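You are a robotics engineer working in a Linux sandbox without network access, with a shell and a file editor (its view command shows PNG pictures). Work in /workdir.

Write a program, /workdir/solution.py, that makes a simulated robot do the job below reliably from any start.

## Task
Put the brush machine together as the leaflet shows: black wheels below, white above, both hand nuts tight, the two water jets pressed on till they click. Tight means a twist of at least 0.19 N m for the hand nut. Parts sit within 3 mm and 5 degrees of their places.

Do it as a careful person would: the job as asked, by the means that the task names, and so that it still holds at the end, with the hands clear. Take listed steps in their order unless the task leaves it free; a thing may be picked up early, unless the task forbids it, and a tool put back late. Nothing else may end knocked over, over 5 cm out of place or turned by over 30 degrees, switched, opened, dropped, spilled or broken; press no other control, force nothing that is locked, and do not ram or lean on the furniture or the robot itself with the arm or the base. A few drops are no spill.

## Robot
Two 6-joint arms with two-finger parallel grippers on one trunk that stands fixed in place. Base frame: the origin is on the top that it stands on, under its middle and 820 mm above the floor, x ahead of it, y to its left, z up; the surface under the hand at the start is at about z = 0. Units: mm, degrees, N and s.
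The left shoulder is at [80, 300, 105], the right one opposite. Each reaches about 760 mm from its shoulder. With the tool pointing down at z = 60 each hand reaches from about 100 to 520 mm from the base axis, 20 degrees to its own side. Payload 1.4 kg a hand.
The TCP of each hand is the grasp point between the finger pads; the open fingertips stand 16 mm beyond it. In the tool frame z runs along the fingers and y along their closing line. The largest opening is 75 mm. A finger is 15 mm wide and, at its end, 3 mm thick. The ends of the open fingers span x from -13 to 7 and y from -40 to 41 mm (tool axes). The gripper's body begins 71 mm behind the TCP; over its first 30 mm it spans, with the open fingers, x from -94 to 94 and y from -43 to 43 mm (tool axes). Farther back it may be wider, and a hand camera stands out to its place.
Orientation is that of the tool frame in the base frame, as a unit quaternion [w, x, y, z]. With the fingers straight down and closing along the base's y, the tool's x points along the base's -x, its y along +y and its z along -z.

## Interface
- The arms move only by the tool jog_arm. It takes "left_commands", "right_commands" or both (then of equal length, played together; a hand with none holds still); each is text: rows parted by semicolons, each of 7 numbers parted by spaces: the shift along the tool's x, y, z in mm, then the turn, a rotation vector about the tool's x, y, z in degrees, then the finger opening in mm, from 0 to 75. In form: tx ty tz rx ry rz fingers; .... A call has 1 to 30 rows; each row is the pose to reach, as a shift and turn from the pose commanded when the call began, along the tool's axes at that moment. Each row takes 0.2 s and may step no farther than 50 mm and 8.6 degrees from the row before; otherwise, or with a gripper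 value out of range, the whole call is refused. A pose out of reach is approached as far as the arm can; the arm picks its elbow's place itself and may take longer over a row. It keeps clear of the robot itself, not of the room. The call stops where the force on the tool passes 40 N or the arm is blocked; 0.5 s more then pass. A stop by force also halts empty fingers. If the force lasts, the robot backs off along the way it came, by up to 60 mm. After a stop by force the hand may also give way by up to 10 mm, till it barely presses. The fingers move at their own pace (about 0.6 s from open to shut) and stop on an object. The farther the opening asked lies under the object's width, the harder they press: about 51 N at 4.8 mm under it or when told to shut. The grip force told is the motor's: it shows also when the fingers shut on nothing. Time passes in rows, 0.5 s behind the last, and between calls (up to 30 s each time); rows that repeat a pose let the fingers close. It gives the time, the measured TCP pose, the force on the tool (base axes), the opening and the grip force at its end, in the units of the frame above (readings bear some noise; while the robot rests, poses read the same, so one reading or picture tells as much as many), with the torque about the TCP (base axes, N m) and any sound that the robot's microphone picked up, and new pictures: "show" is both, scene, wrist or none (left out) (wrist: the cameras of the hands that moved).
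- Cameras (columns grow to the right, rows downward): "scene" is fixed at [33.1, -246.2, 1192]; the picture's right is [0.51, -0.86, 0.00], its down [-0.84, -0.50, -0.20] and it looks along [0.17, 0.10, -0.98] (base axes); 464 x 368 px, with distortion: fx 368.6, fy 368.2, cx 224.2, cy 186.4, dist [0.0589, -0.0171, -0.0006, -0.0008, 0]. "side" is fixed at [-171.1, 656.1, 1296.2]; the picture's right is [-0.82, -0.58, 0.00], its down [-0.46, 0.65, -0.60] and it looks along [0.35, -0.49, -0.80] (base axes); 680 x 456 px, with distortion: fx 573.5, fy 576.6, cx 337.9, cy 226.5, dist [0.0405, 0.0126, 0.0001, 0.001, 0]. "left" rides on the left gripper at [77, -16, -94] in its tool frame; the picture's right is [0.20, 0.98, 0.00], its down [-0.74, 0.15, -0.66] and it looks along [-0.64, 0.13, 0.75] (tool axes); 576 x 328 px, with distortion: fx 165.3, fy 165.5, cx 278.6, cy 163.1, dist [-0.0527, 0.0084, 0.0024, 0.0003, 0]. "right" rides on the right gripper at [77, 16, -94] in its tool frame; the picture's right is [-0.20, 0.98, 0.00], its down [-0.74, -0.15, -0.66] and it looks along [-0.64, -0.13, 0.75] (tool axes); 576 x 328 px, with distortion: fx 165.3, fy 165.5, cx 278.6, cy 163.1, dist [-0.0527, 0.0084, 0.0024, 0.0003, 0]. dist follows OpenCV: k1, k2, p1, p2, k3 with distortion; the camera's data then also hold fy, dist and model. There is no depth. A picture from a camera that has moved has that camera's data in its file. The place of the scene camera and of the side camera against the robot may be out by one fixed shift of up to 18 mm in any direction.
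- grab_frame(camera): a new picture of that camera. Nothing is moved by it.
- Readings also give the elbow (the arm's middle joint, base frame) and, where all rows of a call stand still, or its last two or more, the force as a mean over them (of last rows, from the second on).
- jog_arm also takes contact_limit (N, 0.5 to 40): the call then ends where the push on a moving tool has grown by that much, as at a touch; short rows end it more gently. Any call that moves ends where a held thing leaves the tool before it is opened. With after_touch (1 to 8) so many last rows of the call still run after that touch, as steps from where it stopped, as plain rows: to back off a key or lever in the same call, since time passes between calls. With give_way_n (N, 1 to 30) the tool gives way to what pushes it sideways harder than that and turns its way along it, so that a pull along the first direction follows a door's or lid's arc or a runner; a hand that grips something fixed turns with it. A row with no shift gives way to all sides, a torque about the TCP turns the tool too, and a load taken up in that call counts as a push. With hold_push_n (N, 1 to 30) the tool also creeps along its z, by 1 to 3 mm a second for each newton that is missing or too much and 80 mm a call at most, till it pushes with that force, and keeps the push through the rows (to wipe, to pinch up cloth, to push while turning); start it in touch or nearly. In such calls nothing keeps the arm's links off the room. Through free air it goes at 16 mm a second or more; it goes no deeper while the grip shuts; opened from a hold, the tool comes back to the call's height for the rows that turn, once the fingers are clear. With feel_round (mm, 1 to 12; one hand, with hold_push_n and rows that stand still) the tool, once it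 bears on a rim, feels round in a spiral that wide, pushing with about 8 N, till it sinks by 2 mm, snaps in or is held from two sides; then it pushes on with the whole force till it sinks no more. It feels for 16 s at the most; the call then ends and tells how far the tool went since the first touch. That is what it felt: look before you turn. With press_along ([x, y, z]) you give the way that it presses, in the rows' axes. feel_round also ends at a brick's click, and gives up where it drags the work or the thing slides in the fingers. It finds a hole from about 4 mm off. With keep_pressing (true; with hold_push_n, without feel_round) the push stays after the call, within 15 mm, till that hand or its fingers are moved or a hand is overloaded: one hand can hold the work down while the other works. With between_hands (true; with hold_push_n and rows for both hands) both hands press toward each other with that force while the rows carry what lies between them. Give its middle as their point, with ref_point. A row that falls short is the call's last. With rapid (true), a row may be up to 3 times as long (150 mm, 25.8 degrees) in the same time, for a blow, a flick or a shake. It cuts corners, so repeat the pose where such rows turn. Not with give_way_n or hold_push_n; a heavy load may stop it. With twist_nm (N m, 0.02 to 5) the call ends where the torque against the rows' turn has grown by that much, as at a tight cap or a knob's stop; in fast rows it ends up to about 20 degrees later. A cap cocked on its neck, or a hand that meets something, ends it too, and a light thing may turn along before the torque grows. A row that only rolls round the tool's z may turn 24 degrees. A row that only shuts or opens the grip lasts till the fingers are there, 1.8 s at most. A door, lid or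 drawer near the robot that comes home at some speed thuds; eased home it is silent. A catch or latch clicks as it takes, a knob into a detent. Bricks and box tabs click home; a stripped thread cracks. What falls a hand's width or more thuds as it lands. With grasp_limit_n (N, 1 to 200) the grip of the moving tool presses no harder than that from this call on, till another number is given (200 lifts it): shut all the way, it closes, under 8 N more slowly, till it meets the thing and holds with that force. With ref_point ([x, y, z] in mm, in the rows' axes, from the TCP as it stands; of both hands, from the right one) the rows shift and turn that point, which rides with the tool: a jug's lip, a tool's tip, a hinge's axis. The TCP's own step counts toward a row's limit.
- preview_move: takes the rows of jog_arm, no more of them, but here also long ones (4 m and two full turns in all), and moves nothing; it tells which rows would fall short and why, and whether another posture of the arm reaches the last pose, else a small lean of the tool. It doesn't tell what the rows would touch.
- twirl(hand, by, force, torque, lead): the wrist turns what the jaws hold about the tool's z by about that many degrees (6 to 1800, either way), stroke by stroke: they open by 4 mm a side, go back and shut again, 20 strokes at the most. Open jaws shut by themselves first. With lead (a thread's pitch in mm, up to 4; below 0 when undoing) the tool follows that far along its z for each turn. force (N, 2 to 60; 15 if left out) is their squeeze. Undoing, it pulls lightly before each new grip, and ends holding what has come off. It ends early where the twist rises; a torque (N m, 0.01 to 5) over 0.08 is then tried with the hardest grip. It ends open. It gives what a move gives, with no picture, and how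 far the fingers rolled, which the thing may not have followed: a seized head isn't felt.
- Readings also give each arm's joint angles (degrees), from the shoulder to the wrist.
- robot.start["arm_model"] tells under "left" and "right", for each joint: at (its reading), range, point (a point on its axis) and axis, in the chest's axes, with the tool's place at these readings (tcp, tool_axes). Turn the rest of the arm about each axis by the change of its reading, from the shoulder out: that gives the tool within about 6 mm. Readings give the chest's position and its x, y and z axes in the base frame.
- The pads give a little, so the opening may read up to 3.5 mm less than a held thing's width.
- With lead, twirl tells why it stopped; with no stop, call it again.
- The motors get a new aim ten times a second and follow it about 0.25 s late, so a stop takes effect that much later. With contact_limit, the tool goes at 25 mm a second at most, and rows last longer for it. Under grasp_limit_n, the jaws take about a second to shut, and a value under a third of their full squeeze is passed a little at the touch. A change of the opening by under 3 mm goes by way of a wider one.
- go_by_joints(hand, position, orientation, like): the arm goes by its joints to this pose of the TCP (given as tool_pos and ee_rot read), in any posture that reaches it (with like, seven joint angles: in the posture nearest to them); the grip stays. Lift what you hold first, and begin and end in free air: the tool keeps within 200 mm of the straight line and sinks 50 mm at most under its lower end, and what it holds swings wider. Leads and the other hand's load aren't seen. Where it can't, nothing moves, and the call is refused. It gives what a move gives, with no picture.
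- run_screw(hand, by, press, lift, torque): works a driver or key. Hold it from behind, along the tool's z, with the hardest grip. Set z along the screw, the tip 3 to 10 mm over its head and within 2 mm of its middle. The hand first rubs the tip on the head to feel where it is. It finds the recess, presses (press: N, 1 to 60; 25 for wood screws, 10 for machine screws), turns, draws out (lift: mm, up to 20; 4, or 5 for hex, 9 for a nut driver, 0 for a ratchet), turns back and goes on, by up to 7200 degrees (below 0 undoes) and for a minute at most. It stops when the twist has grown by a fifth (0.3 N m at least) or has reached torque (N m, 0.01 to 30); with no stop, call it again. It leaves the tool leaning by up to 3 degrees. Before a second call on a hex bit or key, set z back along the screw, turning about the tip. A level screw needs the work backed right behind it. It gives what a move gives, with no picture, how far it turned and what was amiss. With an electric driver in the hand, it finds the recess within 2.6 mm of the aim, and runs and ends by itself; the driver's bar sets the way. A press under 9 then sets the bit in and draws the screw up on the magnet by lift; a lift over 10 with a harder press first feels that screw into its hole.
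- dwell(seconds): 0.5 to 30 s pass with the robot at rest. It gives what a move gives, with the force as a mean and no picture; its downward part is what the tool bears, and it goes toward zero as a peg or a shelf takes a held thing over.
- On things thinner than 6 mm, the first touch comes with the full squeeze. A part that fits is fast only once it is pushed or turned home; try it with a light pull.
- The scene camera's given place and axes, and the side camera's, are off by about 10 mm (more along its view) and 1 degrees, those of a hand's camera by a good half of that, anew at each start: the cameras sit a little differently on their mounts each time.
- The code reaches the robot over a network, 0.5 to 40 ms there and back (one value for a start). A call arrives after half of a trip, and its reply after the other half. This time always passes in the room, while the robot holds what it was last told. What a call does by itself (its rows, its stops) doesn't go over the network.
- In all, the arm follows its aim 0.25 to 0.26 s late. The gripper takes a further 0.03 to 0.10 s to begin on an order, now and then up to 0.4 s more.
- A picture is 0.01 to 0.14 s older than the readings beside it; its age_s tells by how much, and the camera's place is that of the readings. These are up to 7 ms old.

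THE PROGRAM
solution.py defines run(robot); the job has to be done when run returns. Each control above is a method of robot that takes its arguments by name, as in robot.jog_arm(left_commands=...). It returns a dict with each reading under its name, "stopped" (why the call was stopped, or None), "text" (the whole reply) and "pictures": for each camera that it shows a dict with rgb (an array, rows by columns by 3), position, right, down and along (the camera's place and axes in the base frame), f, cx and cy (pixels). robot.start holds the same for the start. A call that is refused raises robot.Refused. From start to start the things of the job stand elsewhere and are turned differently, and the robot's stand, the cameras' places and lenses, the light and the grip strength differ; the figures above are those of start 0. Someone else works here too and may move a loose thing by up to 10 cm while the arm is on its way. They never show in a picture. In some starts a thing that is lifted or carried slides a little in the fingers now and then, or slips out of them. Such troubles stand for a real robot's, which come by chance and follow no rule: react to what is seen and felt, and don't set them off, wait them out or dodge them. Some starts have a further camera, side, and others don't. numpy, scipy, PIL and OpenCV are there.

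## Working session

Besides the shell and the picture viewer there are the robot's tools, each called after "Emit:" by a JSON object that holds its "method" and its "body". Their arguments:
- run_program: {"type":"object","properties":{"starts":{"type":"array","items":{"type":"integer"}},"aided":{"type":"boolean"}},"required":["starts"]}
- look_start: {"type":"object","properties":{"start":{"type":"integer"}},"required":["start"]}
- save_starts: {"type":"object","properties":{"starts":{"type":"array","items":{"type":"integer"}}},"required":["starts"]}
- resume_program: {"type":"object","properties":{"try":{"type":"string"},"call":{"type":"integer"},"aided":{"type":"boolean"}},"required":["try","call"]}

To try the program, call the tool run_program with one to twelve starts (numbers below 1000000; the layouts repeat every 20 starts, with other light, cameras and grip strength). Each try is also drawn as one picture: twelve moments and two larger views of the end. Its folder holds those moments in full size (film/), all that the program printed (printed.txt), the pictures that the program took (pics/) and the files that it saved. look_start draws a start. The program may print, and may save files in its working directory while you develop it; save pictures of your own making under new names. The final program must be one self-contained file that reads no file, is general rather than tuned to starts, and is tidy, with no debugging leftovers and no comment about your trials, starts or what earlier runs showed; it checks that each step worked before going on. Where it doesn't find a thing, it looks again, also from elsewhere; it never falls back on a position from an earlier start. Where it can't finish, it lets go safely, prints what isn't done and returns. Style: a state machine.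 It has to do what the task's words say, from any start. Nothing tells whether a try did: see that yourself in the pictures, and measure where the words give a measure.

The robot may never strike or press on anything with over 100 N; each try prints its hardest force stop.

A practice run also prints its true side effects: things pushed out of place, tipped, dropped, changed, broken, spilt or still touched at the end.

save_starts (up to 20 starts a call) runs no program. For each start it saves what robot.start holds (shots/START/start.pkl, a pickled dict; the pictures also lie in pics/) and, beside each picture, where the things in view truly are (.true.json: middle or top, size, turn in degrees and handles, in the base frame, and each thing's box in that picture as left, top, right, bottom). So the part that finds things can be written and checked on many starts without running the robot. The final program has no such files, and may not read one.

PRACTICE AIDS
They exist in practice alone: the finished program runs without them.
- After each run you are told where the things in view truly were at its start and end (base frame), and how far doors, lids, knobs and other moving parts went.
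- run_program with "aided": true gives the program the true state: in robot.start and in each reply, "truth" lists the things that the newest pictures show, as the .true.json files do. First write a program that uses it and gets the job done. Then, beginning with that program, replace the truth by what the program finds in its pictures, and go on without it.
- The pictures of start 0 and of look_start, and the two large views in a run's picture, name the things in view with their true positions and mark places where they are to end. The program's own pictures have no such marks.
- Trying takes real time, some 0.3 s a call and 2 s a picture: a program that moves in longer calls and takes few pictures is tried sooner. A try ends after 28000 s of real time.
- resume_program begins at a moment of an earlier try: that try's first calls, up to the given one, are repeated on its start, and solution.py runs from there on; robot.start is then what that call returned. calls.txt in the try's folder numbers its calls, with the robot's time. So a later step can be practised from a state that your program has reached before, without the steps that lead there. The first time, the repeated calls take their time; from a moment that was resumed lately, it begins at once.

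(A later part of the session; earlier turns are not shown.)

```bash
cd /workdir && ls && wc -l src/*.py *.py && cat build.sh && cat src/a_head.py src/b_vision.py
```

```text
armerr.py
armerr2.py
ba0.py
ba_dims.py
bin.py
build.sh
calls.py
colours.py
dev.py
devlayer.py
dim1.py
dim2.py
dim3.py
e5.py
e6.py
ed.py
exp1.py
exp2.py
exp3.py
exp4.py
fake.py
fit_fingers.py
fr1.py
fr2.py
fr3.py
fr4.py
fr5.py
fr6.py
g1.py
g2.py
init_cams.py
kin.py
models.py
off.py
offl.py
old
pics
reach.py
reach2.py
replay.py
runs
shots
show_cams.py
solution.py
src
start0
stiff.py
t_vis.py
tmp
tools.py
tr.sh
   110 src/a_head.py
   335 src/b_vision.py
   137 src/c_shapes.py
    81 src/d_belief.py
   233 src/e_arm.py
   234 src/f_world.py
   270 src/g_job.py
    30 armerr.py
    30 armerr2.py
    28 ba0.py
    30 ba_dims.py
    11 bin.py
     9 calls.py
    15 colours.py
    37 dev.py
    69 devlayer.py
     5 dim1.py
    25 dim2.py
    11 dim3.py
    14 e5.py
    55 e6.py
     5 ed.py
    47 exp1.py
    19 exp2.py
    46 exp3.py
    31 exp4.py
    48 fake.py
    53 fit_fingers.py
    13 fr1.py
    11 fr2.py
    14 fr3.py
    12 fr4.py
     6 fr5.py
     8 fr6.py
    19 g1.py
    21 g2.py
    24 init_cams.py
    38 kin.py
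    57 models.py
    36 off.py
    16 offl.py
    29 reach.py
    16 reach2.py
    61 replay.py
     7 show_cams.py
  1524 solution.py
    13 stiff.py
    25 t_vis.py
    44 tools.py
  4012 total
#!/bin/bash
cd /workdir
if [ -n "$1" ]; then cat src/*.py devlayer.py $1 > solution.py; else cat src/*.py > solution.py; fi
python3 -c "import ast;ast.parse(open('/workdir/solution.py').read())"
import itertools
from collections import namedtuple
from functools import cached_property

import cv2
import numpy as np
from scipy.linalg import block_diag
from scipy.spatial import ConvexHull
from scipy.spatial.transform import Rotation

# ---------------------------------------------------------------------------
# Poses (4 x 4 matrices; mm and degrees)
# ---------------------------------------------------------------------------


def pose(shift=(0, 0, 0), turn=(0, 0, 0)):
    """The pose with this origin, turned by this rotation vector."""
    matrix = np.eye(4)
    matrix[:3, :3] = cv2.Rodrigues(np.radians(np.array(turn, float)))[0]
    matrix[:3, 3] = shift
    return matrix


def inverse(matrix):
    result = np.eye(4)
    result[:3, :3] = matrix[:3, :3].T
    result[:3, 3] = -matrix[:3, :3].T @ matrix[:3, 3]
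    return result


def apply(matrix, points):
    return np.asarray(points, float) @ matrix[:3, :3].T + matrix[:3, 3]


def from_axes(origin, axes):
    matrix = pose(origin)
    matrix[:3, :3] = Rotation.from_matrix(np.array(axes, float).T).as_matrix()
    return matrix


def turn_of(matrix):
    return np.degrees(cv2.Rodrigues(np.ascontiguousarray(matrix[:3, :3]))[0][:, 0])


def yaw_of(matrix):
    return np.degrees(np.arctan2(matrix[1, 0] - matrix[0, 1], matrix[0, 0] + matrix[1, 1]))


def tilt_of(matrix):
    return np.degrees(np.arccos(np.clip(matrix[2, 2], -1, 1)))


def upright(position=(0, 0, 0), yaw=0.0):
    return pose(position, (0, 0, yaw))


def leaning(position, yaw, pitch):
    """A tool pose that closes level, its fingers swung from straight down toward the yaw by the pitch."""
    return upright(position, yaw) @ pose(turn=(0, 180 - pitch, 0))


def nudged(matrix, step):
    """The pose shifted by step[:3] and turned about its origin by step[3:], in the outer axes."""
    result = pose(turn=step[3:6]) @ matrix
    result[:3, 3] = matrix[:3, 3] + step[:3]
    return result


def shifted(matrix, x=0.0, y=0.0, z=0.0):
    return pose((x, y, z)) @ matrix


def gap(target, source):
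    """The step that nudges source onto target."""
    return np.concatenate([target[:3, 3] - source[:3, 3], turn_of(target @ inverse(source))])


def lever(offset):
    """Turns a small step about one point into the same step about a point at this offset from it."""
    x, y, z = np.radians(offset)
    matrix = np.eye(6)
    matrix[:3, 3:] = ((0, z, -y), (-z, 0, x), (y, -x, 0))
    return matrix


def step_axes(matrix):
    """Turns a step given in the pose's own axes into the outer axes."""
    return np.kron(np.eye(2), matrix[:3, :3])


def norm(vector):
    return float(np.linalg.norm(vector))


def wrap(angle, period=360.0):
    return (angle + period / 2) % period - period / 2


def spread(*sigmas):
    return np.diag(np.square(np.array(sigmas, float)))


def grid(*axes):
    return np.stack(np.meshgrid(*axes, indexing="ij"), -1).reshape(-1, len(axes)).astype(float)


def span(half, step):
    return np.arange(-int(half / step), int(half / step) + 1) * float(step)


# ---------------------------------------------------------------------------
# Seeing: shapes made of convex bodies, fitted to the edges in a picture
# ---------------------------------------------------------------------------

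# What falls off across a body's outline, as weights on red, green and blue.
CONTRAST = {
    "teal": (-1.0, 0.5, 0.5),
    "red": (0.9, -0.9, 0.0),
    "yellow": (0.5, 0.3, -0.8),
    "orange": (0.7, 0.0, -0.7),
    "blue": (-0.8, 0.0, 0.8),
    "dark": (-0.33, -0.34, -0.33),
    "light": (0.33, 0.34, 0.33),
    "any": (0.0, 0.0, 0.0),
}


class Body:
    """The hull of some points, grown by a rounding radius. With no contrast it shows no outline."""

    def __init__(self, points, contrast=None, weight=1.0, rounding=0.0, solid=True):
        self.points = np.array(points, float)
        self.contrast, self.weight, self.rounding, self.solid = contrast, weight, rounding, solid
        self.centre = self.points.mean(0)
        self.radius = np.linalg.norm(self.points - self.centre, axis=1).max() + rounding

    @cached_property
    def planes(self):
        return np.unique(ConvexHull(self.points).equations.round(5), axis=0)

    def distance(self, points):
        """How far each point lies outside the body, at the least."""
        return (points @ self.planes[:, :3].T + self.planes[:, 3]).max(1) - self.rounding

    def filling(self, spacing):
        """The body's corners and a lattice of points inside it."""
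        bounds = zip(self.points.min(0) - self.rounding, self.points.max(0) + self.rounding)
        lattice = grid(*(np.linspace(low, high, int((high - low) / spacing) + 2) for low, high in bounds))
        return np.vstack([self.points, lattice[self.distance(lattice) < 0.5]])

    def hides(self, eye, points, margin):
        """Which points lie behind the body, or within the margin of its shadow."""
        hidden = np.zeros(len(points), bool)
        if not self.solid:
            return hidden
        rays, offset = points - eye, self.centre - eye
        along = np.clip(rays @ offset / (rays ** 2).sum(1), 0, 1)
        near = np.linalg.norm(rays * along[:, None] - offset, axis=1) < self.radius + margin
        if not near.any():
            return hidden
        rate = rays[near] @ self.planes[:, :3].T + 1e-9
        depth = self.planes[:, :3] @ eye + self.planes[:, 3] - self.rounding
        for grow in (-0.4 - self.rounding / 2, margin):
            cross = (grow - depth) / rate
            enter = np.where(rate < 0, cross, 0).max(1)
            leave = np.where(rate > 0, cross, np.inf).min(1)
            hidden[near] |= (enter < leave) & ((enter if grow < 0 else leave) < 1)
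        return hidden


class View:
    """A picture and its lens. Points are given in the camera's own axes."""

    def __init__(self, picture):
        self.rgb = np.asarray(picture["rgb"], np.float32)
        self.size = np.array(self.rgb.shape[1::-1])
        self.focal = np.array([picture["f"], picture.get("fy", picture["f"])], float)
        self.centre = np.array([picture["cx"], picture["cy"]], float)
        self.dist = np.array(picture.get("dist", np.zeros(5)), float)
        self.widest = 2 * ((self.size / 2 / self.focal) ** 2).sum()
        self.stated = from_axes(picture["position"], [picture[axis] for axis in ("right", "down", "along")])
        self.slopes = {}

    def pixels(self, points):
        flat = np.clip(points[..., :2] / np.maximum(points[..., 2:], 1e-3), -4, 4)
        x, y = flat[..., 0], flat[..., 1]
        k1, k2, p1, p2, k3 = self.dist
        square = x * x + y * y
        capped = np.minimum(square, self.widest)
        scale = 1 + capped * (k1 + capped * (k2 + capped * k3))
        bent = np.stack([x * scale + 2 * p1 * x * y + p2 * (square + 2 * x * x),
                         y * scale + 2 * p2 * x * y + p1 * (square + 2 * y * y)], -1)
        return bent * self.focal + self.centre

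    def holds(self, pixels, border=3):
        return ((pixels >= border) & (pixels <= self.size - 1 - border)).all(-1)

    @staticmethod
    def read(image, pixels, how=cv2.INTER_LINEAR):
        where = pixels.astype(np.float32)
        return cv2.remap(image, where[..., 0], where[..., 1], how, borderMode=cv2.BORDER_REPLICATE)

    @cached_property
    def hues(self):
        """Each pixel's red over green, green over blue, and brightness, against the picture's white."""
        smooth = cv2.GaussianBlur(self.rgb, (0, 0), 1)
        grey = smooth.mean(2)
        colour = (smooth + 1) / smooth[grey >= np.percentile(grey, 88)].mean(0)
        return np.dstack([-np.diff(colour, axis=2) / colour.sum(2, keepdims=True), colour.mean(2)])

    def tint(self, colour):
        """How like the colour (its hues and their tolerances) each pixel is, from 0 to 1."""
        hues, tolerances = colour
        return np.exp(-0.5 * (((self.hues - hues) / tolerances) ** 4).sum(2)).astype(np.float32)

    def uncovered(self, scene):
        """A mask of the pixels that none of the scene's (shape, pose) pairs covers."""
        mask = np.ones(self.rgb.shape[:2], np.uint8)
        for shape, placed in scene:
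            for body in shape:
                corners = self.pixels(apply(placed, body.points)).astype(np.int32)
                cv2.fillConvexPoly(mask, cv2.convexHull(corners), 0)
        return cv2.erode(mask, np.ones((5, 5), np.uint8))

    def edge_strength(self, pixels, normals, contrast, blur):
        """How sharply the given contrast falls off along the normals, against the local brightness."""
        if blur not in self.slopes:
            smooth = cv2.GaussianBlur(self.rgb, (0, 0), blur)
            light = cv2.GaussianBlur(self.rgb.mean(2), (0, 0), 6)[..., None] + 50
            gain = np.float32(np.hypot(blur, 1.0) * 2.5 / 8) / light
            self.slopes[blur] = [cv2.Sobel(smooth, -1, *axis) * gain for axis in ((1, 0), (0, 1))]
        how = cv2.INTER_CUBIC if blur <= 1 else cv2.INTER_LINEAR
        right, down = (self.read(slope, pixels, how) for slope in self.slopes[blur])
        across = right * normals[..., :1] + down * normals[..., 1:]
        along = down * normals[..., :1] - right * normals[..., 1:]
        signed = -(across * contrast).sum(-1) - 0.5 * np.abs((along * contrast).sum(-1))
        unsigned = (np.linalg.norm(across, axis=-1) - 0.5 * np.linalg.norm(along, axis=-1)) / 2
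        return np.maximum(np.where(contrast.any(-1), signed, unsigned), 0)


Outline = namedtuple("Outline", "points outward contrast weight body")


def joined(outlines):
    return Outline(*(np.concatenate(column) for column in zip(*outlines)))


def body_outline(view, body, placed, spacing):
    """Evenly spaced points on the body's silhouette, and the way out from each, in its own axes."""
    seen = apply(placed, body.points)
    front = np.flatnonzero(seen[:, 2] > 15)
    if len(front) < 3:
        return np.zeros((0, 3)), np.zeros((0, 3))
    flat = seen[front, :2] / seen[front, 2:]
    rim = cv2.convexHull(flat.astype(np.float32), returnPoints=False)[:, 0]
    start, end = front[rim], front[np.roll(rim, -1)]
    lengths = np.linalg.norm(view.pixels(seen[end]) - view.pixels(seen[start]), axis=1) + 1e-6
    count = max(int(lengths.sum() / spacing), 10)
    place = np.interp((np.arange(count) + 0.5) * lengths.sum() / count,
                      np.r_[0, np.cumsum(lengths)], np.arange(len(rim) + 1))
    start, end, part = start[place.astype(int)], end[place.astype(int)], place % 1
    part = part * seen[start, 2] / (part * seen[start, 2] + (1 - part) * seen[end, 2])
    side = body.points[end] - body.points[start]
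    points = body.points[start] + part[:, None] * side
    outward = np.cross(side, points - inverse(placed)[:3, 3])
    outward /= np.linalg.norm(outward, axis=1, keepdims=True) + 1e-9
    outward *= np.sign(((points - body.centre) * outward).sum(1, keepdims=True))
    return points + body.rounding * outward, outward


def hidden_by(scene, points, margin=1.5):
    """Which points (camera axes) are hidden by any of the scene's (shape, pose) pairs."""
    hidden = np.zeros(len(points), bool)
    for shape, placed in scene:
        back = inverse(placed)
        local = apply(back, points)
        for body in shape:
            hidden |= body.hides(back[:3, 3], local, margin)
    return hidden


def outline(view, shape, placed, scene=(), spacing=3.0, whole=False):
    """The visible edges of a shape; with whole, also those that fall outside the picture."""
    eye, found = inverse(placed)[:3, 3], []
    for number, body in enumerate(shape):
        if body.contrast:
            points, outward = body_outline(view, body, placed, spacing)
            free = np.ones(len(points), bool)
            for other in shape:
                if other is not body and other.contrast == body.contrast != "any" and body.solid:
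                    free &= ~other.hides(eye, eye + 3 * (points + outward - eye), 0)
            ones = np.ones(free.sum())
            found.append((points[free], outward[free], np.outer(ones, CONTRAST[body.contrast]),
                          ones * body.weight, np.full(len(ones), number)))
    edges = joined(found)
    seen = apply(placed, edges.points)
    keep = (seen[:, 2] > 15) & (whole | view.holds(view.pixels(seen)))
    if keep.any():
        keep[keep] = ~hidden_by([(shape, placed), *scene], seen[keep])
    return Outline(*(column[keep] for column in edges))


def outlines(view, pairs, scene, spacing=3.0):
    """The outline of each (shape, pose) pair, as far as the others and the scene leave it in sight."""
    return [outline(view, *pair, [*pairs[:n], *pairs[n + 1:], *scene], spacing) for n, pair in enumerate(pairs)]


def edge_pixels(view, edges, placed):
    """Pixels and outward normals of the edges, for one pose or a stack of poses."""
    axes, origin = np.swapaxes(placed[..., :3, :3], -1, -2), placed[..., None, :3, 3]
    seen = edges.points @ axes + origin
    pixels = view.pixels(seen)
    along = view.pixels(seen + 0.1 * np.cross(edges.outward @ axes, seen / np.maximum(seen[..., 2:], 1))) - pixels
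    normals = np.stack([-along[..., 1], along[..., 0]], -1)
    return pixels, normals / (np.linalg.norm(normals, axis=-1, keepdims=True) + 1e-9)


def edge_slopes(view, edges, placed, normals):
    """How many pixels each edge point moves along its normal for a small step of its shape."""
    seen = apply(placed, edges.points)
    moved = view.pixels(seen + 0.01 * np.eye(3)[:, None]) - view.pixels(seen)
    slope = (moved * normals).sum(-1).T / 0.01
    return np.hstack([slope, np.radians(np.cross(seen - placed[:3, 3], slope))])


def likeness(strength):
    return strength / (strength + 0.08)


def agreement(edges, weight, hits):
    """The share of hits among the edges that fix the shape along its x, or along its y, whichever is less."""
    overall = ((hits * weight).sum(-1) / (weight.sum(-1) + 1e-9))[..., None]
    facing = edges.outward[:, :2] ** 2
    return (((hits * weight) @ facing + 2 * overall) / (weight @ facing + 2)).min(-1)


def score_poses(view, edges, poses, blur, mask=None):
    """For each pose, how well the edges lie on the picture's own, from 0 to 1."""
    scores = []
    for chunk in np.array_split(poses, 1 + len(poses) // 200):
        pixels, normals = edge_pixels(view, edges, chunk)
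        weight = edges.weight * view.holds(pixels)
        if mask is not None:
            weight = weight * view.read(mask, pixels, cv2.INTER_NEAREST)
        match = likeness(view.edge_strength(pixels, normals, edges.contrast, blur))
        total = agreement(edges, weight, match) * weight.sum(1) + (match * weight).sum(1)
        scores.append(total / (2 * weight.sum(1) + 0.3 * edges.weight.sum()))
    return np.concatenate(scores)


def best_step(view, edges, placed, covariance):
    """The step within the covariance that lays the edges best, searched along the ways that show most."""
    slopes = edge_slopes(view, edges, placed, edge_pixels(view, edges, placed)[1])
    root = np.linalg.cholesky(covariance)
    _, shows, ways = np.linalg.svd(slopes @ root / np.sqrt(len(slopes)), full_matrices=False)
    pitch = max(1.5, np.prod(np.maximum(6 * shows[:3], 1.5)) ** (1 / 3) / 17)
    amounts = grid(*(span(3 * pixels, pitch) / pixels for pixels in shows[:3]))
    steps = amounts @ ways[:3] @ root.T
    scores = score_poses(view, edges, np.array([nudged(placed, step) for step in steps]), 2.5 if pitch > 2 else 1.5)
    return steps[(scores * (1 - 0.02 * (amounts ** 2).sum(1))).argmax()]


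def match_edges(view, edges, placed, reach):
    """For each edge point: its normal, the way to the best edge near it, and that edge's likeness."""
    pixels, normals = edge_pixels(view, edges, placed)
    steps = np.arange(-np.ceil(4 * reach) - 2, np.ceil(4 * reach) + 3) / 2
    strength = view.edge_strength(pixels[:, None] + steps[:, None] * normals[:, None], normals[:, None],
                                  edges.contrast[:, None], 0.6 if reach < 2.5 else 1.0)
    before, middle, after = strength[:, :-2], strength[:, 1:-1], strength[:, 2:]
    peaks = likeness(middle) * ((middle >= before) & (middle > after))
    best = np.arange(len(pixels)), (peaks * np.exp(-0.5 * (steps[1:-1] / reach) ** 2)).argmax(1)
    bend = np.minimum(before[best] - 2 * middle[best] + after[best], -1e-9)
    way = steps[1:-1][best[1]] + 0.25 * np.clip((before[best] - after[best]) / bend, -1, 1)
    return normals, way, peaks[best]


Fit = namedtuple("Fit", "steps covariance support counts")


def fit(view, pairs, covariance, scene=(), reaches=(4, 3, 2, 1.5, 1, 1)):
    """Find a step for each (shape, pose) pair, within their joint covariance, that suits the picture.

    Each outline may also seem a fraction of a pixel too fat or thin. Its support tells which share
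    of it has an edge under it in the end, its count how much of it is in sight.
    """
    number, size = len(pairs), len(covariance)
    prior = block_diag(np.linalg.inv(covariance), np.eye(number) / 0.3 ** 2)
    values, information = np.zeros(size + number), prior
    support, counts = np.zeros(number), np.zeros(number)
    for turn, reach in enumerate(reaches):
        moved = [(shape, nudged(placed, values[6 * n:6 * n + 6])) for n, (shape, placed) in enumerate(pairs)]
        if turn % 2 == 0:
            in_sight = outlines(view, moved, scene)
        rows = []
        for n, edges in enumerate(in_sight):
            counts[n] = edges.weight.sum()
            if counts[n]:
                normals, way, match = match_edges(view, edges, moved[n][1], reach)
                slope = np.zeros((len(way), len(values)))
                slope[:, 6 * n:6 * n + 6] = edge_slopes(view, edges, moved[n][1], normals)
                slope[:, size + n] = 1
                miss = way - values[size + n]
                support[n] = agreement(edges, edges.weight, np.minimum(match / 0.4, 1) * (np.abs(miss) < 1.2))
                rows.append((slope, miss, edges.weight * match))
        if not rows:
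            break
        slope, miss, weight = (np.concatenate(column) for column in zip(*rows))
        step = np.zeros(len(values))
        for _ in range(5):
            trust = weight / (1 + ((miss - slope @ step) / (0.7 * reach)) ** 2) ** 2 / (1.5 * reach)
            information = prior + slope.T @ (slope * trust[:, None])
            step = np.linalg.solve(information, slope.T @ (trust * miss) - prior @ values)
        values = values + step
    return Fit(values[:size], np.linalg.inv(information)[:size, :size], support, counts)


def candidates(view, camera, kind, spots, mask):
    """Upright poses on the given spots at which the picture shows the kind's colour and outline, best first."""
    back, tint = inverse(camera), view.tint(kind.colour)
    yaw_step = np.clip(600 / kind.reach, 4, 20)
    yaws = span(kind.symmetry / 2, yaw_step) if kind.symmetry else [0]
    tinted = []
    for yaw in yaws:
        probes = apply(upright(yaw=yaw), np.vstack([kind.probes, kind.surroundings]))
        pixels = view.pixels(apply(back, spots[:, None] + probes))
        shown = view.holds(pixels) * view.read(mask, pixels, cv2.INTER_NEAREST)
        inside, outside = np.split(view.read(tint, pixels) * shown, [len(kind.probes)], 1)
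        inside = inside.sum(1) / np.maximum(shown[:, :len(kind.probes)].sum(1), 0.7 * len(kind.probes))
        tinted.append(np.c_[spots, np.full(len(spots), yaw), inside, inside - 0.5 * outside.mean(1)][inside > 0.4])
    tinted = np.vstack(tinted)
    tinted = tinted[np.argsort(-tinted[:, 5])[:3000]]
    tiles, tile_of = np.unique(np.c_[tinted[:, :2] // 70, tinted[:, 3] // 25], axis=0, return_inverse=True)
    scores = np.zeros(len(tinted))
    for tile in range(len(tiles)):
        members = np.flatnonzero(tile_of.ravel() == tile)
        poses = np.array([back @ upright(row[:3], row[3]) for row in tinted[members]])
        edges = outline(view, kind.shape, poses[0], spacing=2 + kind.reach / 25, whole=True)
        if len(edges.points):
            scores[members] = score_poses(view, edges, poses, 1.5, mask) * np.sqrt(tinted[members, 4])
    while len(scores) and scores.max() > 0.12:
        best = tinted[scores.argmax()]
        yield upright(best[:3], best[3])
        scores[np.linalg.norm(tinted[:, :2] - best[:2], axis=1) < 15] = 0
```

```bash
cd /workdir && cat src/c_shapes.py src/d_belief.py
```

```text
# ---------------------------------------------------------------------------
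# The machine, its parts and the hand. A part's origin is the middle of its underside, the
# machine's the middle of its deck; the machine's x points from its front to its back.
# ---------------------------------------------------------------------------

TABLE, BOARD = 0.0, 12.0
DECK_HEIGHT = 70.0
SHAFT_Y, COLLAR_TOP, THREAD_FOOT, SHAFT_TOP = 75.0, 18.0, 106.0, 131.0
NIPPLE_X, NIPPLE_Y, NIPPLE_FOOT, NIPPLE_TOP = -76.0, 32.0, 8.0, 20.5
POST_X, POST_TOP = 74.0, 50.0
FENCE_TOP = 12.5


def ring(radius, z, x=0.0, y=0.0, sides=32):
    angles = np.arange(sides) * 2 * np.pi / sides
    return np.c_[x + radius * np.cos(angles), y + radius * np.sin(angles), np.full(sides, float(z))]


def lathe(*profile, **where):
    """Points of a body of revolution through the (radius, z) pairs."""
    return np.vstack([ring(radius, z, **where) for radius, z in profile])


def both(size, points=2):
    return np.linspace(-size, size, points)


def line(points, contrast, weight=1.0):
    """An outline that hides nothing."""
    return Body(points, contrast, weight, solid=False)


def machine_shape():
    bodies = [Body(grid(both(79.8, 8), both(132.7, 12), (-60.2, -7)), "teal", rounding=7)]
    for side in (1, -1):
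        shaft, nipple = {"y": side * SHAFT_Y}, {"x": NIPPLE_X, "y": side * NIPPLE_Y}
        bodies += [
            Body(lathe((11.9, 0), (11.9, COLLAR_TOP - 1), (10.9, COLLAR_TOP), **shaft), "any", 0.5),
            Body(lathe((5.8, COLLAR_TOP), (5.8, THREAD_FOOT), **shaft), "any", 0.5),
            Body(lathe((4.4, THREAD_FOOT), (4.4, SHAFT_TOP - 1), (3.4, SHAFT_TOP), **shaft), "any"),
            Body(lathe((8.5, 0), (8.5, NIPPLE_FOOT), sides=6, **nipple), "orange", 1.5),
            Body(lathe((3.6, NIPPLE_FOOT), (3.6, NIPPLE_TOP - 0.8), (2.8, NIPPLE_TOP), **nipple), "orange", 1.5),
            Body(grid(POST_X + both(7.7), (side * 107.3, side * 124.5), (0, POST_TOP)), "any"),
        ]
    return bodies


def pan_shape():
    bodies = [line(grid(both(54.7), both(121.4, 13), (0, 17)), "any"),
              line(grid(both(52.3), both(119, 13), (17,)), "dark", 0.7),
              line(grid(both(43.3), both(25), (FENCE_TOP,)), "light", 0.7),
              Body(grid(both(54), both(121), (0, 2)))]
    for side in (1, -1):
        bodies += [line(ring(11.5, 2.3, y=side * SHAFT_Y), "any", 1.5),
                   Body(grid((side * 52.7, side * 54.7), both(121.4), (0, 17))),
                   Body(grid(both(54.7), (side * 119.4, side * 121.4), (0, 17)))]
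    return bodies


def wheel_shape(contrast):
    return [Body(lathe((37.9, 1.7), (37.9, 22.8)), contrast, 0.7), Body(lathe((18, 22.8), (18, 33.9))),
            line(ring(18, 34), "light"), line(ring(6.3, 34), "dark", 2)]


def nut_shape():
    bodies = [Body(lathe((17, 8.6), (17, 22.4), sides=12), "blue", 1.5)]
    for x, y, _ in ring(1, 0, sides=6):
        lobe = lathe((6.5, 8.6), (6.5, 22.4), x=13 * x, y=13 * y, sides=16)
        root = lathe((10, 8.6), (10, 22.4), x=4 * x, y=4 * y, sides=16)
        bodies.append(Body(np.vstack([lobe, root]), "blue", 1.5))
    return bodies + [Body(lathe((9, 0), (9, 8.6), sides=12))]


def finger_shape(side):
    """A finger in tool axes, with its pad in the plane y = 0."""
    tip = [(3.6, 0, 15.2), (3.6, 2.3, 15.2), (1.1, 0, 16), (1.1, 1.8, 16), (-8.6, 0, 15.8), (-8.6, 1.8, 15.8)]
    kink = [(3.6, 0.9, -10.4), (3.6, 6.6, -10.4), (-29.3, 0, -10.4), (-19.6, 4, -10.4)]
    root = [(3.6, 4.5, -50), (3.6, 23.1, -50), (-60, 0, -49.2), (-60, 8, -49.2)]
    carriage = [(4, 4, -72), (4, 24, -72), (-80, 0, -72), (-80, 24, -72)]
    return [Body(np.multiply(points, (1, side, 1)), contrast, weight)
            for points, contrast, weight in ((tip + kink, "dark", 2), (kink + root, "dark", 1), (root + carriage, None, 1))]


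FINGERS = {side: finger_shape(side) for side in (1, -1)}
PALM = [Body(grid((-90, 5), both(45), (-100, -65))), Body(lathe((35, -100), (35, -200), x=-44, sides=12))]
HEEL, TOE = np.array([6.0, 0, 16]), np.array([-11.0, 0, 16])     # the fingertip's corners; the heel is on the camera's side


class Kind:
    """What a sort of thing looks like, and how it is held.

    colour: hues and tolerances as in View.tint, to be found at the probes.
    symmetry: the turn after which it looks the same, 0 if it is round.
    width, grip_level, pitches: the fingers close across its y, their tips this far above its underside.
    """

    def __init__(self, name, shape, colour, probes, symmetry=0, count=2, width=0, grip_level=0,
                 pitches=(32, 38, 44), weight=0.4):
        self.name, self.shape, self.colour, self.probes = name, shape, colour, probes
        self.symmetry, self.count = symmetry, count
        self.width, self.grip_level, self.pitches, self.weight = width, grip_level, pitches, weight
        self.solids = [body for body in shape if body.solid]
        self.points = np.vstack([body.filling(14) for body in self.solids])
        self.height = self.points[:, 2].max()
        self.reach = np.linalg.norm(self.points[:, :2], axis=1).max()
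        self.surroundings = ring(1, self.points[:, 2].min(), sides=8) * np.r_[1.5 * self.points[:, :2].max(0) + 10, 1]


WHEEL_PROBES = np.vstack([ring(13, 34, sides=5), ring(29, 23, sides=8)])
MACHINE = Kind("machine base", machine_shape(), ((-0.17, 0.01, 0.45), (0.1, 0.07, 0.3)),
               grid(both(65, 3), both(120, 4), (0,)), symmetry=180, count=1)
PAN = Kind("splash pan", pan_shape(), ((0.01, 0.03, 0.45), (0.04, 0.04, 0.2)),
           grid(both(38, 3), (-105, -45, 45, 105), (2,)), symmetry=180, count=1, width=51, grip_level=3, weight=3)
SOLE = Kind("sole brush", [Body(grid(both(37.5), both(20.3), (1.5, 18.5)), "yellow", rounding=1.5),
                           Body(grid(both(36.7), both(18.7), (20, 36)), "red", 0.5)],
            ((0.37, 0.05, 0.36), (0.16, 0.07, 0.22)), grid(both(28, 4), both(11), (36,)),
            symmetry=180, count=1, width=44, grip_level=6, pitches=(25, 32, 38))
JET = Kind("water jet", [Body(lathe((8.3, 0), (8.7, 18.7), (3.9, 30)), "orange", 1.5)],
           ((0.28, 0.22, 0.52), (0.12, 0.1, 0.28)), grid((0,), (0,), (6, 11, 16, 21)),
           width=18, grip_level=3, pitches=(22, 28, 34))
BLACK_WHEEL = Kind("black wheel", wheel_shape("dark"), ((0, 0.01, 0.22), (0.06, 0.06, 0.12)), WHEEL_PROBES,
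                   width=36, grip_level=23.5)
WHITE_WHEEL = Kind("white wheel", wheel_shape("any"), ((0.01, 0.015, 0.85), (0.035, 0.035, 0.25)), WHEEL_PROBES,
                   width=36, grip_level=23.5)
SPACER = Kind("spacer ring", [Body(lathe((12.9, 0.7), (12.9, 13.3)), "red", 1.5, 0.7), line(ring(7.8, 14), "dark", 0.5)],
              ((0.39, 0.06, 0.52), (0.17, 0.07, 0.28)), ring(11, 14, sides=8), width=28, grip_level=1.5)
DISC = Kind("clamp disc", [Body(lathe((23, 0), (23, 9))), line(ring(23, 9), "any"), line(ring(7.4, 9), "any", 0.5)],
            ((0.005, 0.01, 0.68), (0.025, 0.025, 0.28)), ring(15, 9, sides=8), width=46, grip_level=0.5)
NUT = Kind("hand nut", nut_shape(), ((-0.15, -0.21, 0.53), (0.09, 0.1, 0.28)), ring(11, 22, sides=8),
           symmetry=60, width=35, grip_level=4, pitches=(36, 40, 44))
GUARD = Kind("splash guard", [Body(grid(both(1.5), both(120, 13), (103.4, 115)), "dark"),
                              Body(grid(both(1.5), both(120, 13), (0, 103.4)), "blue")],
             ((-0.08, -0.03, 0.58), (0.055, 0.05, 0.25)), grid((0,), both(100, 6), (45, 85)),
             symmetry=180, count=1, width=6, grip_level=101, pitches=(-37,), weight=1)
PARTS = (PAN, SOLE, JET, BLACK_WHEEL, SPACER, WHITE_WHEEL, DISC, NUT, GUARD)


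# ---------------------------------------------------------------------------
# Belief: one Kalman filter over the arms' errors and the places of cameras and things
# ---------------------------------------------------------------------------


class Belief:
    def __init__(self):
        self.covariance = np.zeros((0, 0))
        self.members = []

    def enrol(self, member, sigmas):
        self.members.append(member)
        self.covariance = block_diag(self.covariance, spread(*sigmas))
        return slice(len(self.covariance) - len(sigmas), len(self.covariance))

    def blank(self):
        return np.zeros((6, len(self.covariance)))

    def carry(self, slot, rows, noise):
        """The slot's errors become these sums of the present errors, plus noise of this covariance."""
        change = np.eye(len(self.covariance))
        change[slot] = rows
        self.covariance = change @ self.covariance @ change.T
        self.covariance[slot, slot] += noise

    def expected(self, rows, noise):
        return rows @ self.covariance @ rows.T + noise

    def learn(self, rows, expected, found, left=None):
        """Take in that rows @ errors, expected within one covariance, was found with the other one left."""
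        gain = np.linalg.solve(expected, rows @ self.covariance).T
        step = gain @ found
        for member in self.members:
            member.correct(step[member.slot])
        if left is not None:
            self.covariance -= gain @ (expected - left) @ gain.T
            self.covariance = (self.covariance + self.covariance.T) / 2


class Thing:
    """Something with a pose in its parent's axes: those of an arm's tool, the machine or, with none, the room."""

    def __init__(self, belief, kind, pose, sigmas, parent=None):
        self.belief, self.kind, self.pose, self.parent = belief, kind, pose, parent
        self.slot = belief.enrol(self, sigmas)

    def correct(self, step):
        self.pose = nudged(self.pose, step)

    def place(self):
        return self.parent.place() @ self.pose if self.parent else self.pose

    def rows(self):
        """How the errors of the belief step this thing, in the room's axes."""
        rows = self.belief.blank()
        rows[:, self.slot] = np.eye(6)
        if self.parent:
            frame = self.parent.place()
            rows = step_axes(frame) @ rows + lever(frame[:3, :3] @ self.pose[:3, 3]) @ self.parent.rows()
        return rows

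    def seen_from(self, other):
        """Its pose and rows in the other's axes."""
        mine, frame = self.place(), other.place()
        rows = self.rows() - lever(mine[:3, 3] - frame[:3, 3]) @ other.rows()
        return inverse(frame) @ mine, step_axes(frame).T @ rows

    def hand_to(self, parent):
        self.pose, rows = self.seen_from(parent) if parent else (self.place(), self.rows())
        self.parent = parent
        self.belief.carry(self.slot, rows, 0)

    def loosen(self, sigmas, axes=np.eye(4)):
        """It may have moved by about so much along and about the given axes, which are in the parent's."""
        self.belief.covariance[self.slot, self.slot] += step_axes(axes) @ spread(*sigmas) @ step_axes(axes).T

    def restart(self, pose, sigmas, parent=None):
        self.pose, self.parent = pose, parent
        self.belief.carry(self.slot, 0, spread(*sigmas))
```

```bash
cd /workdir && cat src/e_arm.py && diff src/e_arm.py old/src_006/e_arm.py
```

```text
# ---------------------------------------------------------------------------
# An arm: where it truly is, and how to move it in spite of its soft, sticky joints
# ---------------------------------------------------------------------------

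FRICTION = np.array([0.45, 0.68, 0.9, 1.0, 0.68, 0.67])   # degrees that a moving joint trails its aim
STIFFNESS = np.array([80, 80, 80, 10, 10, 10])            # N m per radian
ROW_MM, ROW_DEGREES, CALL_ROWS = 45.0, 7.5, 30
FULL_OPENING = 75.0

# An arm's errors, as (mean, sigma): joint offsets, sag, the tool's seat, the stand, link lengths, gear play,
# and a drift for what these leave over, which fades as the arm moves on.
ARM_ERRORS = np.array(
    [(0, 0.4)] * 3 + [(0, 1.5)] * 2 + [(0, 4.0)]
    + [(0.06, 0.06)] * 2 + [(0.35, 0.6)] * 2
    + [(3.8, 2.8), (0, 2.8), (-1.5, 2.8)] + [(0, 0.3)] * 3
    + [(0, 4.0)] * 3 + [(0, 0.8), (-1.1, 0.8), (0, 0.8)]
    + [(0, 0.5)] * 3
    + [(0.14, 0.08)] + [(0, 0.08)] * 3 + [(0.08, 0.08)] * 2
    + [(0, 0.7)] * 3 + [(0, 0.15)] * 3)


class Trouble(Exception):
    """A step did not go as it should."""


class Chain:
    """The six turning joints of an arm, as the robot describes them."""

    def __init__(self, start, side):
        model = start["arm_model"][side]
        chest = from_axes(start["chest position"], start["chest axes"])
        self.turning = [n for n, (low, high) in enumerate(model["range"]) if high > low]
        self.rest, self.limits, points, axes = (np.array(model[key], float)[self.turning]
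                                                for key in ("at", "range", "point", "axis"))
        self.points = apply(chest, points)
        self.axes = axes @ chest[:3, :3].T / np.linalg.norm(axes, axis=1, keepdims=True)
        self.tool = chest @ from_axes(model["tcp"], model["tool_axes"])

    def frames(self, angles):
        """The tool's pose, and a point and the direction of each joint's axis."""
        turned, points, axes = np.eye(4), np.zeros((6, 3)), np.zeros((6, 3))
        for n, (point, axis, angle) in enumerate(zip(self.points, self.axes, angles - self.rest)):
            points[n], axes[n] = apply(turned, point), turned[:3, :3] @ axis
            joint = pose(turn=axis * angle)
            joint[:3, 3] = point - joint[:3, :3] @ point
            turned = turned @ joint
        return turned @ self.tool, points, axes

    def forward(self, angles):
        return self.frames(angles)[0]

    def jacobian(self, angles):
        tool, points, axes = self.frames(angles)
        return np.vstack([np.radians(np.cross(axes, tool[:3, 3] - points)).T, axes.T])

    def solve(self, goal, angles, model=None):
        """The angles, from these on, at which the model of the arm has the tool at the goal; or None."""
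        weights = np.array([1, 1, 1, 3.5, 3.5, 3.5])
        for _ in range(25):
            miss = gap(goal, (model or self.forward)(angles)) * weights
            if norm(miss) < 0.03:
                return angles
            slope = self.jacobian(angles) * weights[:, None]
            step = np.linalg.solve(slope.T @ slope + 0.005 * np.eye(6), slope.T @ miss)
            angles = angles + step * min(1, 25 / np.abs(step).max())
        return None

    def leeway(self, angles):
        """Degrees to the nearest joint limit."""
        return -90.0 if angles is None else min((angles - self.limits[:, 0]).min(), (self.limits[:, 1] - angles).min())


class Arm:
    def __init__(self, robot, side, belief):
        self.robot, self.side, self.belief = robot, side, belief
        self.chain = Chain(robot.start, side)
        self.stand = self.chain.points[0] * (1, 1, 0)
        self.errors = ARM_ERRORS[:, 0].copy()
        self.slot = belief.enrol(self, ARM_ERRORS[:, 1])
        self.lags = np.array([FRICTION, -FRICTION])
        self.opening, self.held, self.angles, self.aim = FULL_OPENING, None, self.chain.rest, self.chain.rest
        self.take_reading(robot.start)
        self.aim, self.commanded = self.angles, self.chain.forward(self.angles)
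        self.stated_mount = inverse(self.commanded) @ View(robot.start["pictures"][side]).stated
        self.camera = Thing(belief, None, self.stated_mount, (5, 3, 5, 0.5, 0.5, 0.5), self)

    # Where it is

    def take_reading(self, reply):
        w, x, y, z = reply[f"{self.side}_ee_rot"]
        measured = pose(reply[f"{self.side}_tool_pos"], Rotation.from_quat([x, y, z, w]).as_rotvec(degrees=True))
        self.take_pose(measured, np.array(reply[f"{self.side}_joint angles"], float)[self.chain.turning])
        self.width = reply[f"{self.side}_grip_width"]
        self.reply = reply

    def take_pose(self, measured, rough):
        angles = self.chain.solve(measured, rough)
        angles = rough if angles is None else angles
        kept = np.exp(-(norm(angles - self.angles) + 0.3) / 12)
        drift = slice(self.slot.stop - 6, self.slot.stop)
        rows = self.belief.blank()
        rows[:, drift] = kept * np.eye(6)
        self.belief.carry(drift, rows, (1 - kept ** 2) * spread(*ARM_ERRORS[-6:, 1]))
        self.errors[-6:] *= kept
        self.angles = angles

    def error_slopes(self, angles, trailing):
        """The tool's pose with the joint offsets alone, and how each of the arm's errors steps it."""
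        tool, points, axes = self.chain.frames(angles + self.errors[:6])
        joints = np.vstack([np.radians(np.cross(axes, tool[:3, 3] - points)).T, axes.T])
        masses = np.array([0, 1.4, 1.0, 0.45, 0, 0.7])
        centres = np.vstack([points[0], (points[1:3] + points[2:4]) / 2, points[4], points[4], points[5] + 45 * tool[:3, 2]])
        arms = np.triu(np.ones((6, 6)))[..., None] * (centres - points[:, None]) * masses[:, None]
        load = (np.cross(arms.sum(1), (0, 0, -0.0098)) * axes).sum(1)
        links = np.diff(points[1:5], axis=0)
        lengths = np.vstack([links.T / np.linalg.norm(links, axis=1), np.zeros((3, 3))])
        return tool, np.hstack([joints, (joints * load)[:, 1:5], step_axes(tool), lever(tool[:3, 3] - self.stand),
                                lengths, joints * np.tanh(3 * trailing), np.eye(6)])

    def place(self, angles=None):
        """The tool's true pose as far as it is known: now, or at rest at other angles."""
        trailing = self.angles - self.aim if angles is None else 0
        tool, slopes = self.error_slopes(self.angles if angles is None else angles, trailing)
        return nudged(tool, slopes[:, 6:] @ self.errors[6:])

    def rows(self):
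        rows = self.belief.blank()
        rows[:, self.slot] = self.error_slopes(self.angles, self.angles - self.aim)[1]
        return rows

    def correct(self, step):
        self.errors += step

    def bodies(self, width=None):
        """The hand as (shape, pose) pairs in tool axes."""
        width = self.width if width is None else width
        return [(FINGERS[side], pose((0, side * width / 2, 0))) for side in FINGERS] + [(PALM, pose())]

    # What it reaches

    def bearing(self, position):
        return np.degrees(np.arctan2(*(position[:2] - self.stand[:2])[::-1]))

    def angles_for(self, goal, near=None):
        if near is None:
            bearing = self.bearing(goal[:3, 3])
            near = np.array([bearing, 25, 85, 50, 90, np.clip(wrap(bearing - np.degrees(np.arctan2(-goal[0, 1], goal[1, 1]))), -90, 90)])
        return self.chain.solve(goal, near, self.place)

    def straight(self, goal, angles=None, pace=25.0):
        """The angles along a straight way to the goal, at about so many mm a row; None if out of reach."""
        angles = self.angles if angles is None else angles
        start = self.place(angles)
        way = gap(goal, start)
        count = int(max(norm(way[:3]) / pace, norm(way[3:]) / 5)) + 1
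        path = []
        for share in np.arange(1, count + 1) / count:
            angles = self.angles_for(nudged(start, way * share), angles)
            if self.chain.leeway(angles) < 0:
                return None
            path.append(angles)
        return path

    # Moving

    def command(self, aims, opening=None, **options):
        """Send these joint aims, row by row. Tells whether all of them were played."""
        self.opening = self.opening if opening is None else opening
        targets, last = [], self.aim
        for aim in aims:
            way = gap(self.chain.forward(aim), self.chain.forward(last))
            count = int(max(norm(way[:3]) / ROW_MM, norm(way[3:]) / ROW_DEGREES) * 1.05) + 1
            targets += list(np.linspace(last, aim, count + 1)[1:])
            last = aim
        for first in range(0, len(targets), CALL_ROWS):
            batch = targets[first:first + CALL_ROWS]
            steps = [inverse(self.commanded) @ self.chain.forward(aim) for aim in batch]
            rows = "; ".join(" ".join(f"{value:.3f}" for value in (*step[:3, 3], *turn_of(step), self.opening))
                             for step in steps)
            self.take_reading(self.robot.jog_arm(**{f"{self.side}_commands": rows}, **options))
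            self.aim = self.angles if self.reply["stopped"] else batch[-1]
            self.commanded = self.chain.forward(self.aim)
            if self.reply["stopped"]:
                return False
        return True

    def follow(self, path, opening=None, push=(0, 0, 0, 0, 0, 0), free=True, **options):
        """Move through these angles, leading each joint by its friction, by the load and by a push (N, N m).

        A move that ends in free air also teaches how far each joint trails.
        """
        wrench = np.array(push, float) + (0, 0, self.held.kind.weight if self.held else 0, 0, 0, 0)
        wrench[:3] *= np.degrees(0.001)
        aims, last, lead = [], self.angles, np.zeros(6)
        for angles in path:
            step, last = angles - last, angles
            lead = np.clip(lead + step / 0.05, -1, 1)
            bend = np.degrees(self.chain.jacobian(angles).T @ wrench / STIFFNESS)
            aims.append(angles + bend + self.lags[0] * (1 + lead) / 2 + self.lags[1] * (1 - lead) / 2)
        aims += aims[-1:] * (1 if np.abs(step).max() < 1.5 else 2)
        if self.command(aims, opening, **options):
            if free:
                self.lags += (last - self.angles) * np.array([lead == 1, lead == -1])
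                self.lags = np.clip(self.lags, [0 * FRICTION, -2.2 * FRICTION], [2.2 * FRICTION, 0 * FRICTION])
        elif free and "contact_limit" not in options:
            raise Trouble(f"the {self.side} arm was stopped: {self.reply['stopped']}")

    def move(self, goal, pace=25.0, **options):
        path = self.straight(goal, pace=pace)
        if path is None:
            raise Trouble(f"the {self.side} arm cannot reach")
        self.follow(path, **options)

    def settle(self, goal, within=1.0, tries=4):
        """Come to rest at the goal, in free air."""
        for _ in range(tries):
            miss = gap(goal, self.place())
            if norm(miss[:3]) < within and norm(miss[3:]) < within:
                break
            self.move(goal, pace=8)

    def fingers(self, opening):
        self.command([self.aim] * 2, opening)

    def jump(self, angles):
        """Go by the joints, which also tells for certain what pose the robot counts the next rows from."""
        goal = self.chain.forward(angles)
        x, y, z, w = Rotation.from_matrix(goal[:3, :3]).as_quat()
        self.take_reading(self.robot.go_by_joints(hand=self.side, position=goal[:3, 3].tolist(),
                                                  orientation=[float(value) for value in (w, x, y, z)]))
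        self.aim, self.commanded = angles, goal


6a7
> SWAY = np.repeat([1.5, -1.35, 1.2, -1.05, 0.9, -0.75, 0.6], 2)
80c81
<         self.lags = np.array([FRICTION, -FRICTION])
---
>         self.droop = np.array([0, 0.12, 0.15, 0, 0, 0])
122c123
<         trailing = self.angles - self.aim if angles is None else 0
---
>         trailing = self.angles - self.aim - self.droop if angles is None else 0
128c129
<         rows[:, self.slot] = self.error_slopes(self.angles, self.angles - self.aim)[1]
---
>         rows[:, self.slot] = self.error_slopes(self.angles, self.angles - self.aim - self.droop)[1]
187,188c188,189
<     def follow(self, path, opening=None, push=(0, 0, 0, 0, 0, 0), free=True, **options):
<         """Move through these angles, leading each joint by its friction, by the load and by a push (N, N m).
---
>     def follow(self, path, opening=None, settle=False, push=(0, 0, 0, 0, 0, 0), **limits):
>         """Move through these angles, leading each joint by its friction, and pushing (N, N m) if asked to.
190c191
<         A move that ends in free air also teaches how far each joint trails.
---
>         To settle, the joints sway ever less against each other, which leaves each at rest on its aim.
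192,193d192
<         wrench = np.array(push, float) + (0, 0, self.held.kind.weight if self.held else 0, 0, 0, 0)
<         wrench[:3] *= np.degrees(0.001)
194a194,195
>         jacobian = self.chain.jacobian(path[-1])
>         torques = jacobian.T @ (np.array(push) * np.repeat([np.degrees(0.001), 1], 3))
196,205c197,203
<             step, last = angles - last, angles
<             lead = np.clip(lead + step / 0.05, -1, 1)
<             bend = np.degrees(self.chain.jacobian(angles).T @ wrench / STIFFNESS)
<             aims.append(angles + bend + self.lags[0] * (1 + lead) / 2 + self.lags[1] * (1 - lead) / 2)
<         aims += aims[-1:] * (1 if np.abs(step).max() < 1.5 else 2)
<         if self.command(aims, opening, **options):
<             if free:
<                 self.lags += (last - self.angles) * np.array([lead == 1, lead == -1])
<                 self.lags = np.clip(self.lags, [0 * FRICTION, -2.2 * FRICTION], [2.2 * FRICTION, 0 * FRICTION])
<         elif free and "contact_limit" not in options:
---
>             lead = np.clip(lead + (angles - last) / 0.15, -1, 1)
>             aims.append(angles - self.droop + FRICTION * lead + np.degrees(torques / STIFFNESS))
>             last = angles
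>         if settle:
>             signs = min(grid(*[(1, -1)] * 6), key=lambda signs: norm(jacobian[:3] @ (signs * FRICTION)))
>             aims += [last - self.droop + signs * FRICTION * share for share in (*SWAY, 0)]
>         if not self.command(aims, opening, **limits) and not limits:
212a211
>         return path[-1]
214c213
<     def settle(self, goal, within=1.0, tries=4):
---
>     def settle(self, goal, within=1.0, tries=3):
217,218c216,219
<             miss = gap(goal, self.place())
<             if norm(miss[:3]) < within and norm(miss[3:]) < within:
---
>             angles = self.move(goal, settle=True)
>             miss = self.angles - angles
>             self.droop += miss * np.where(np.abs(miss) > 0.35, 0.85, 0.4)
>             if norm(gap(goal, self.place())[:3]) < within:
220d220
<             self.move(goal, pace=8)
```

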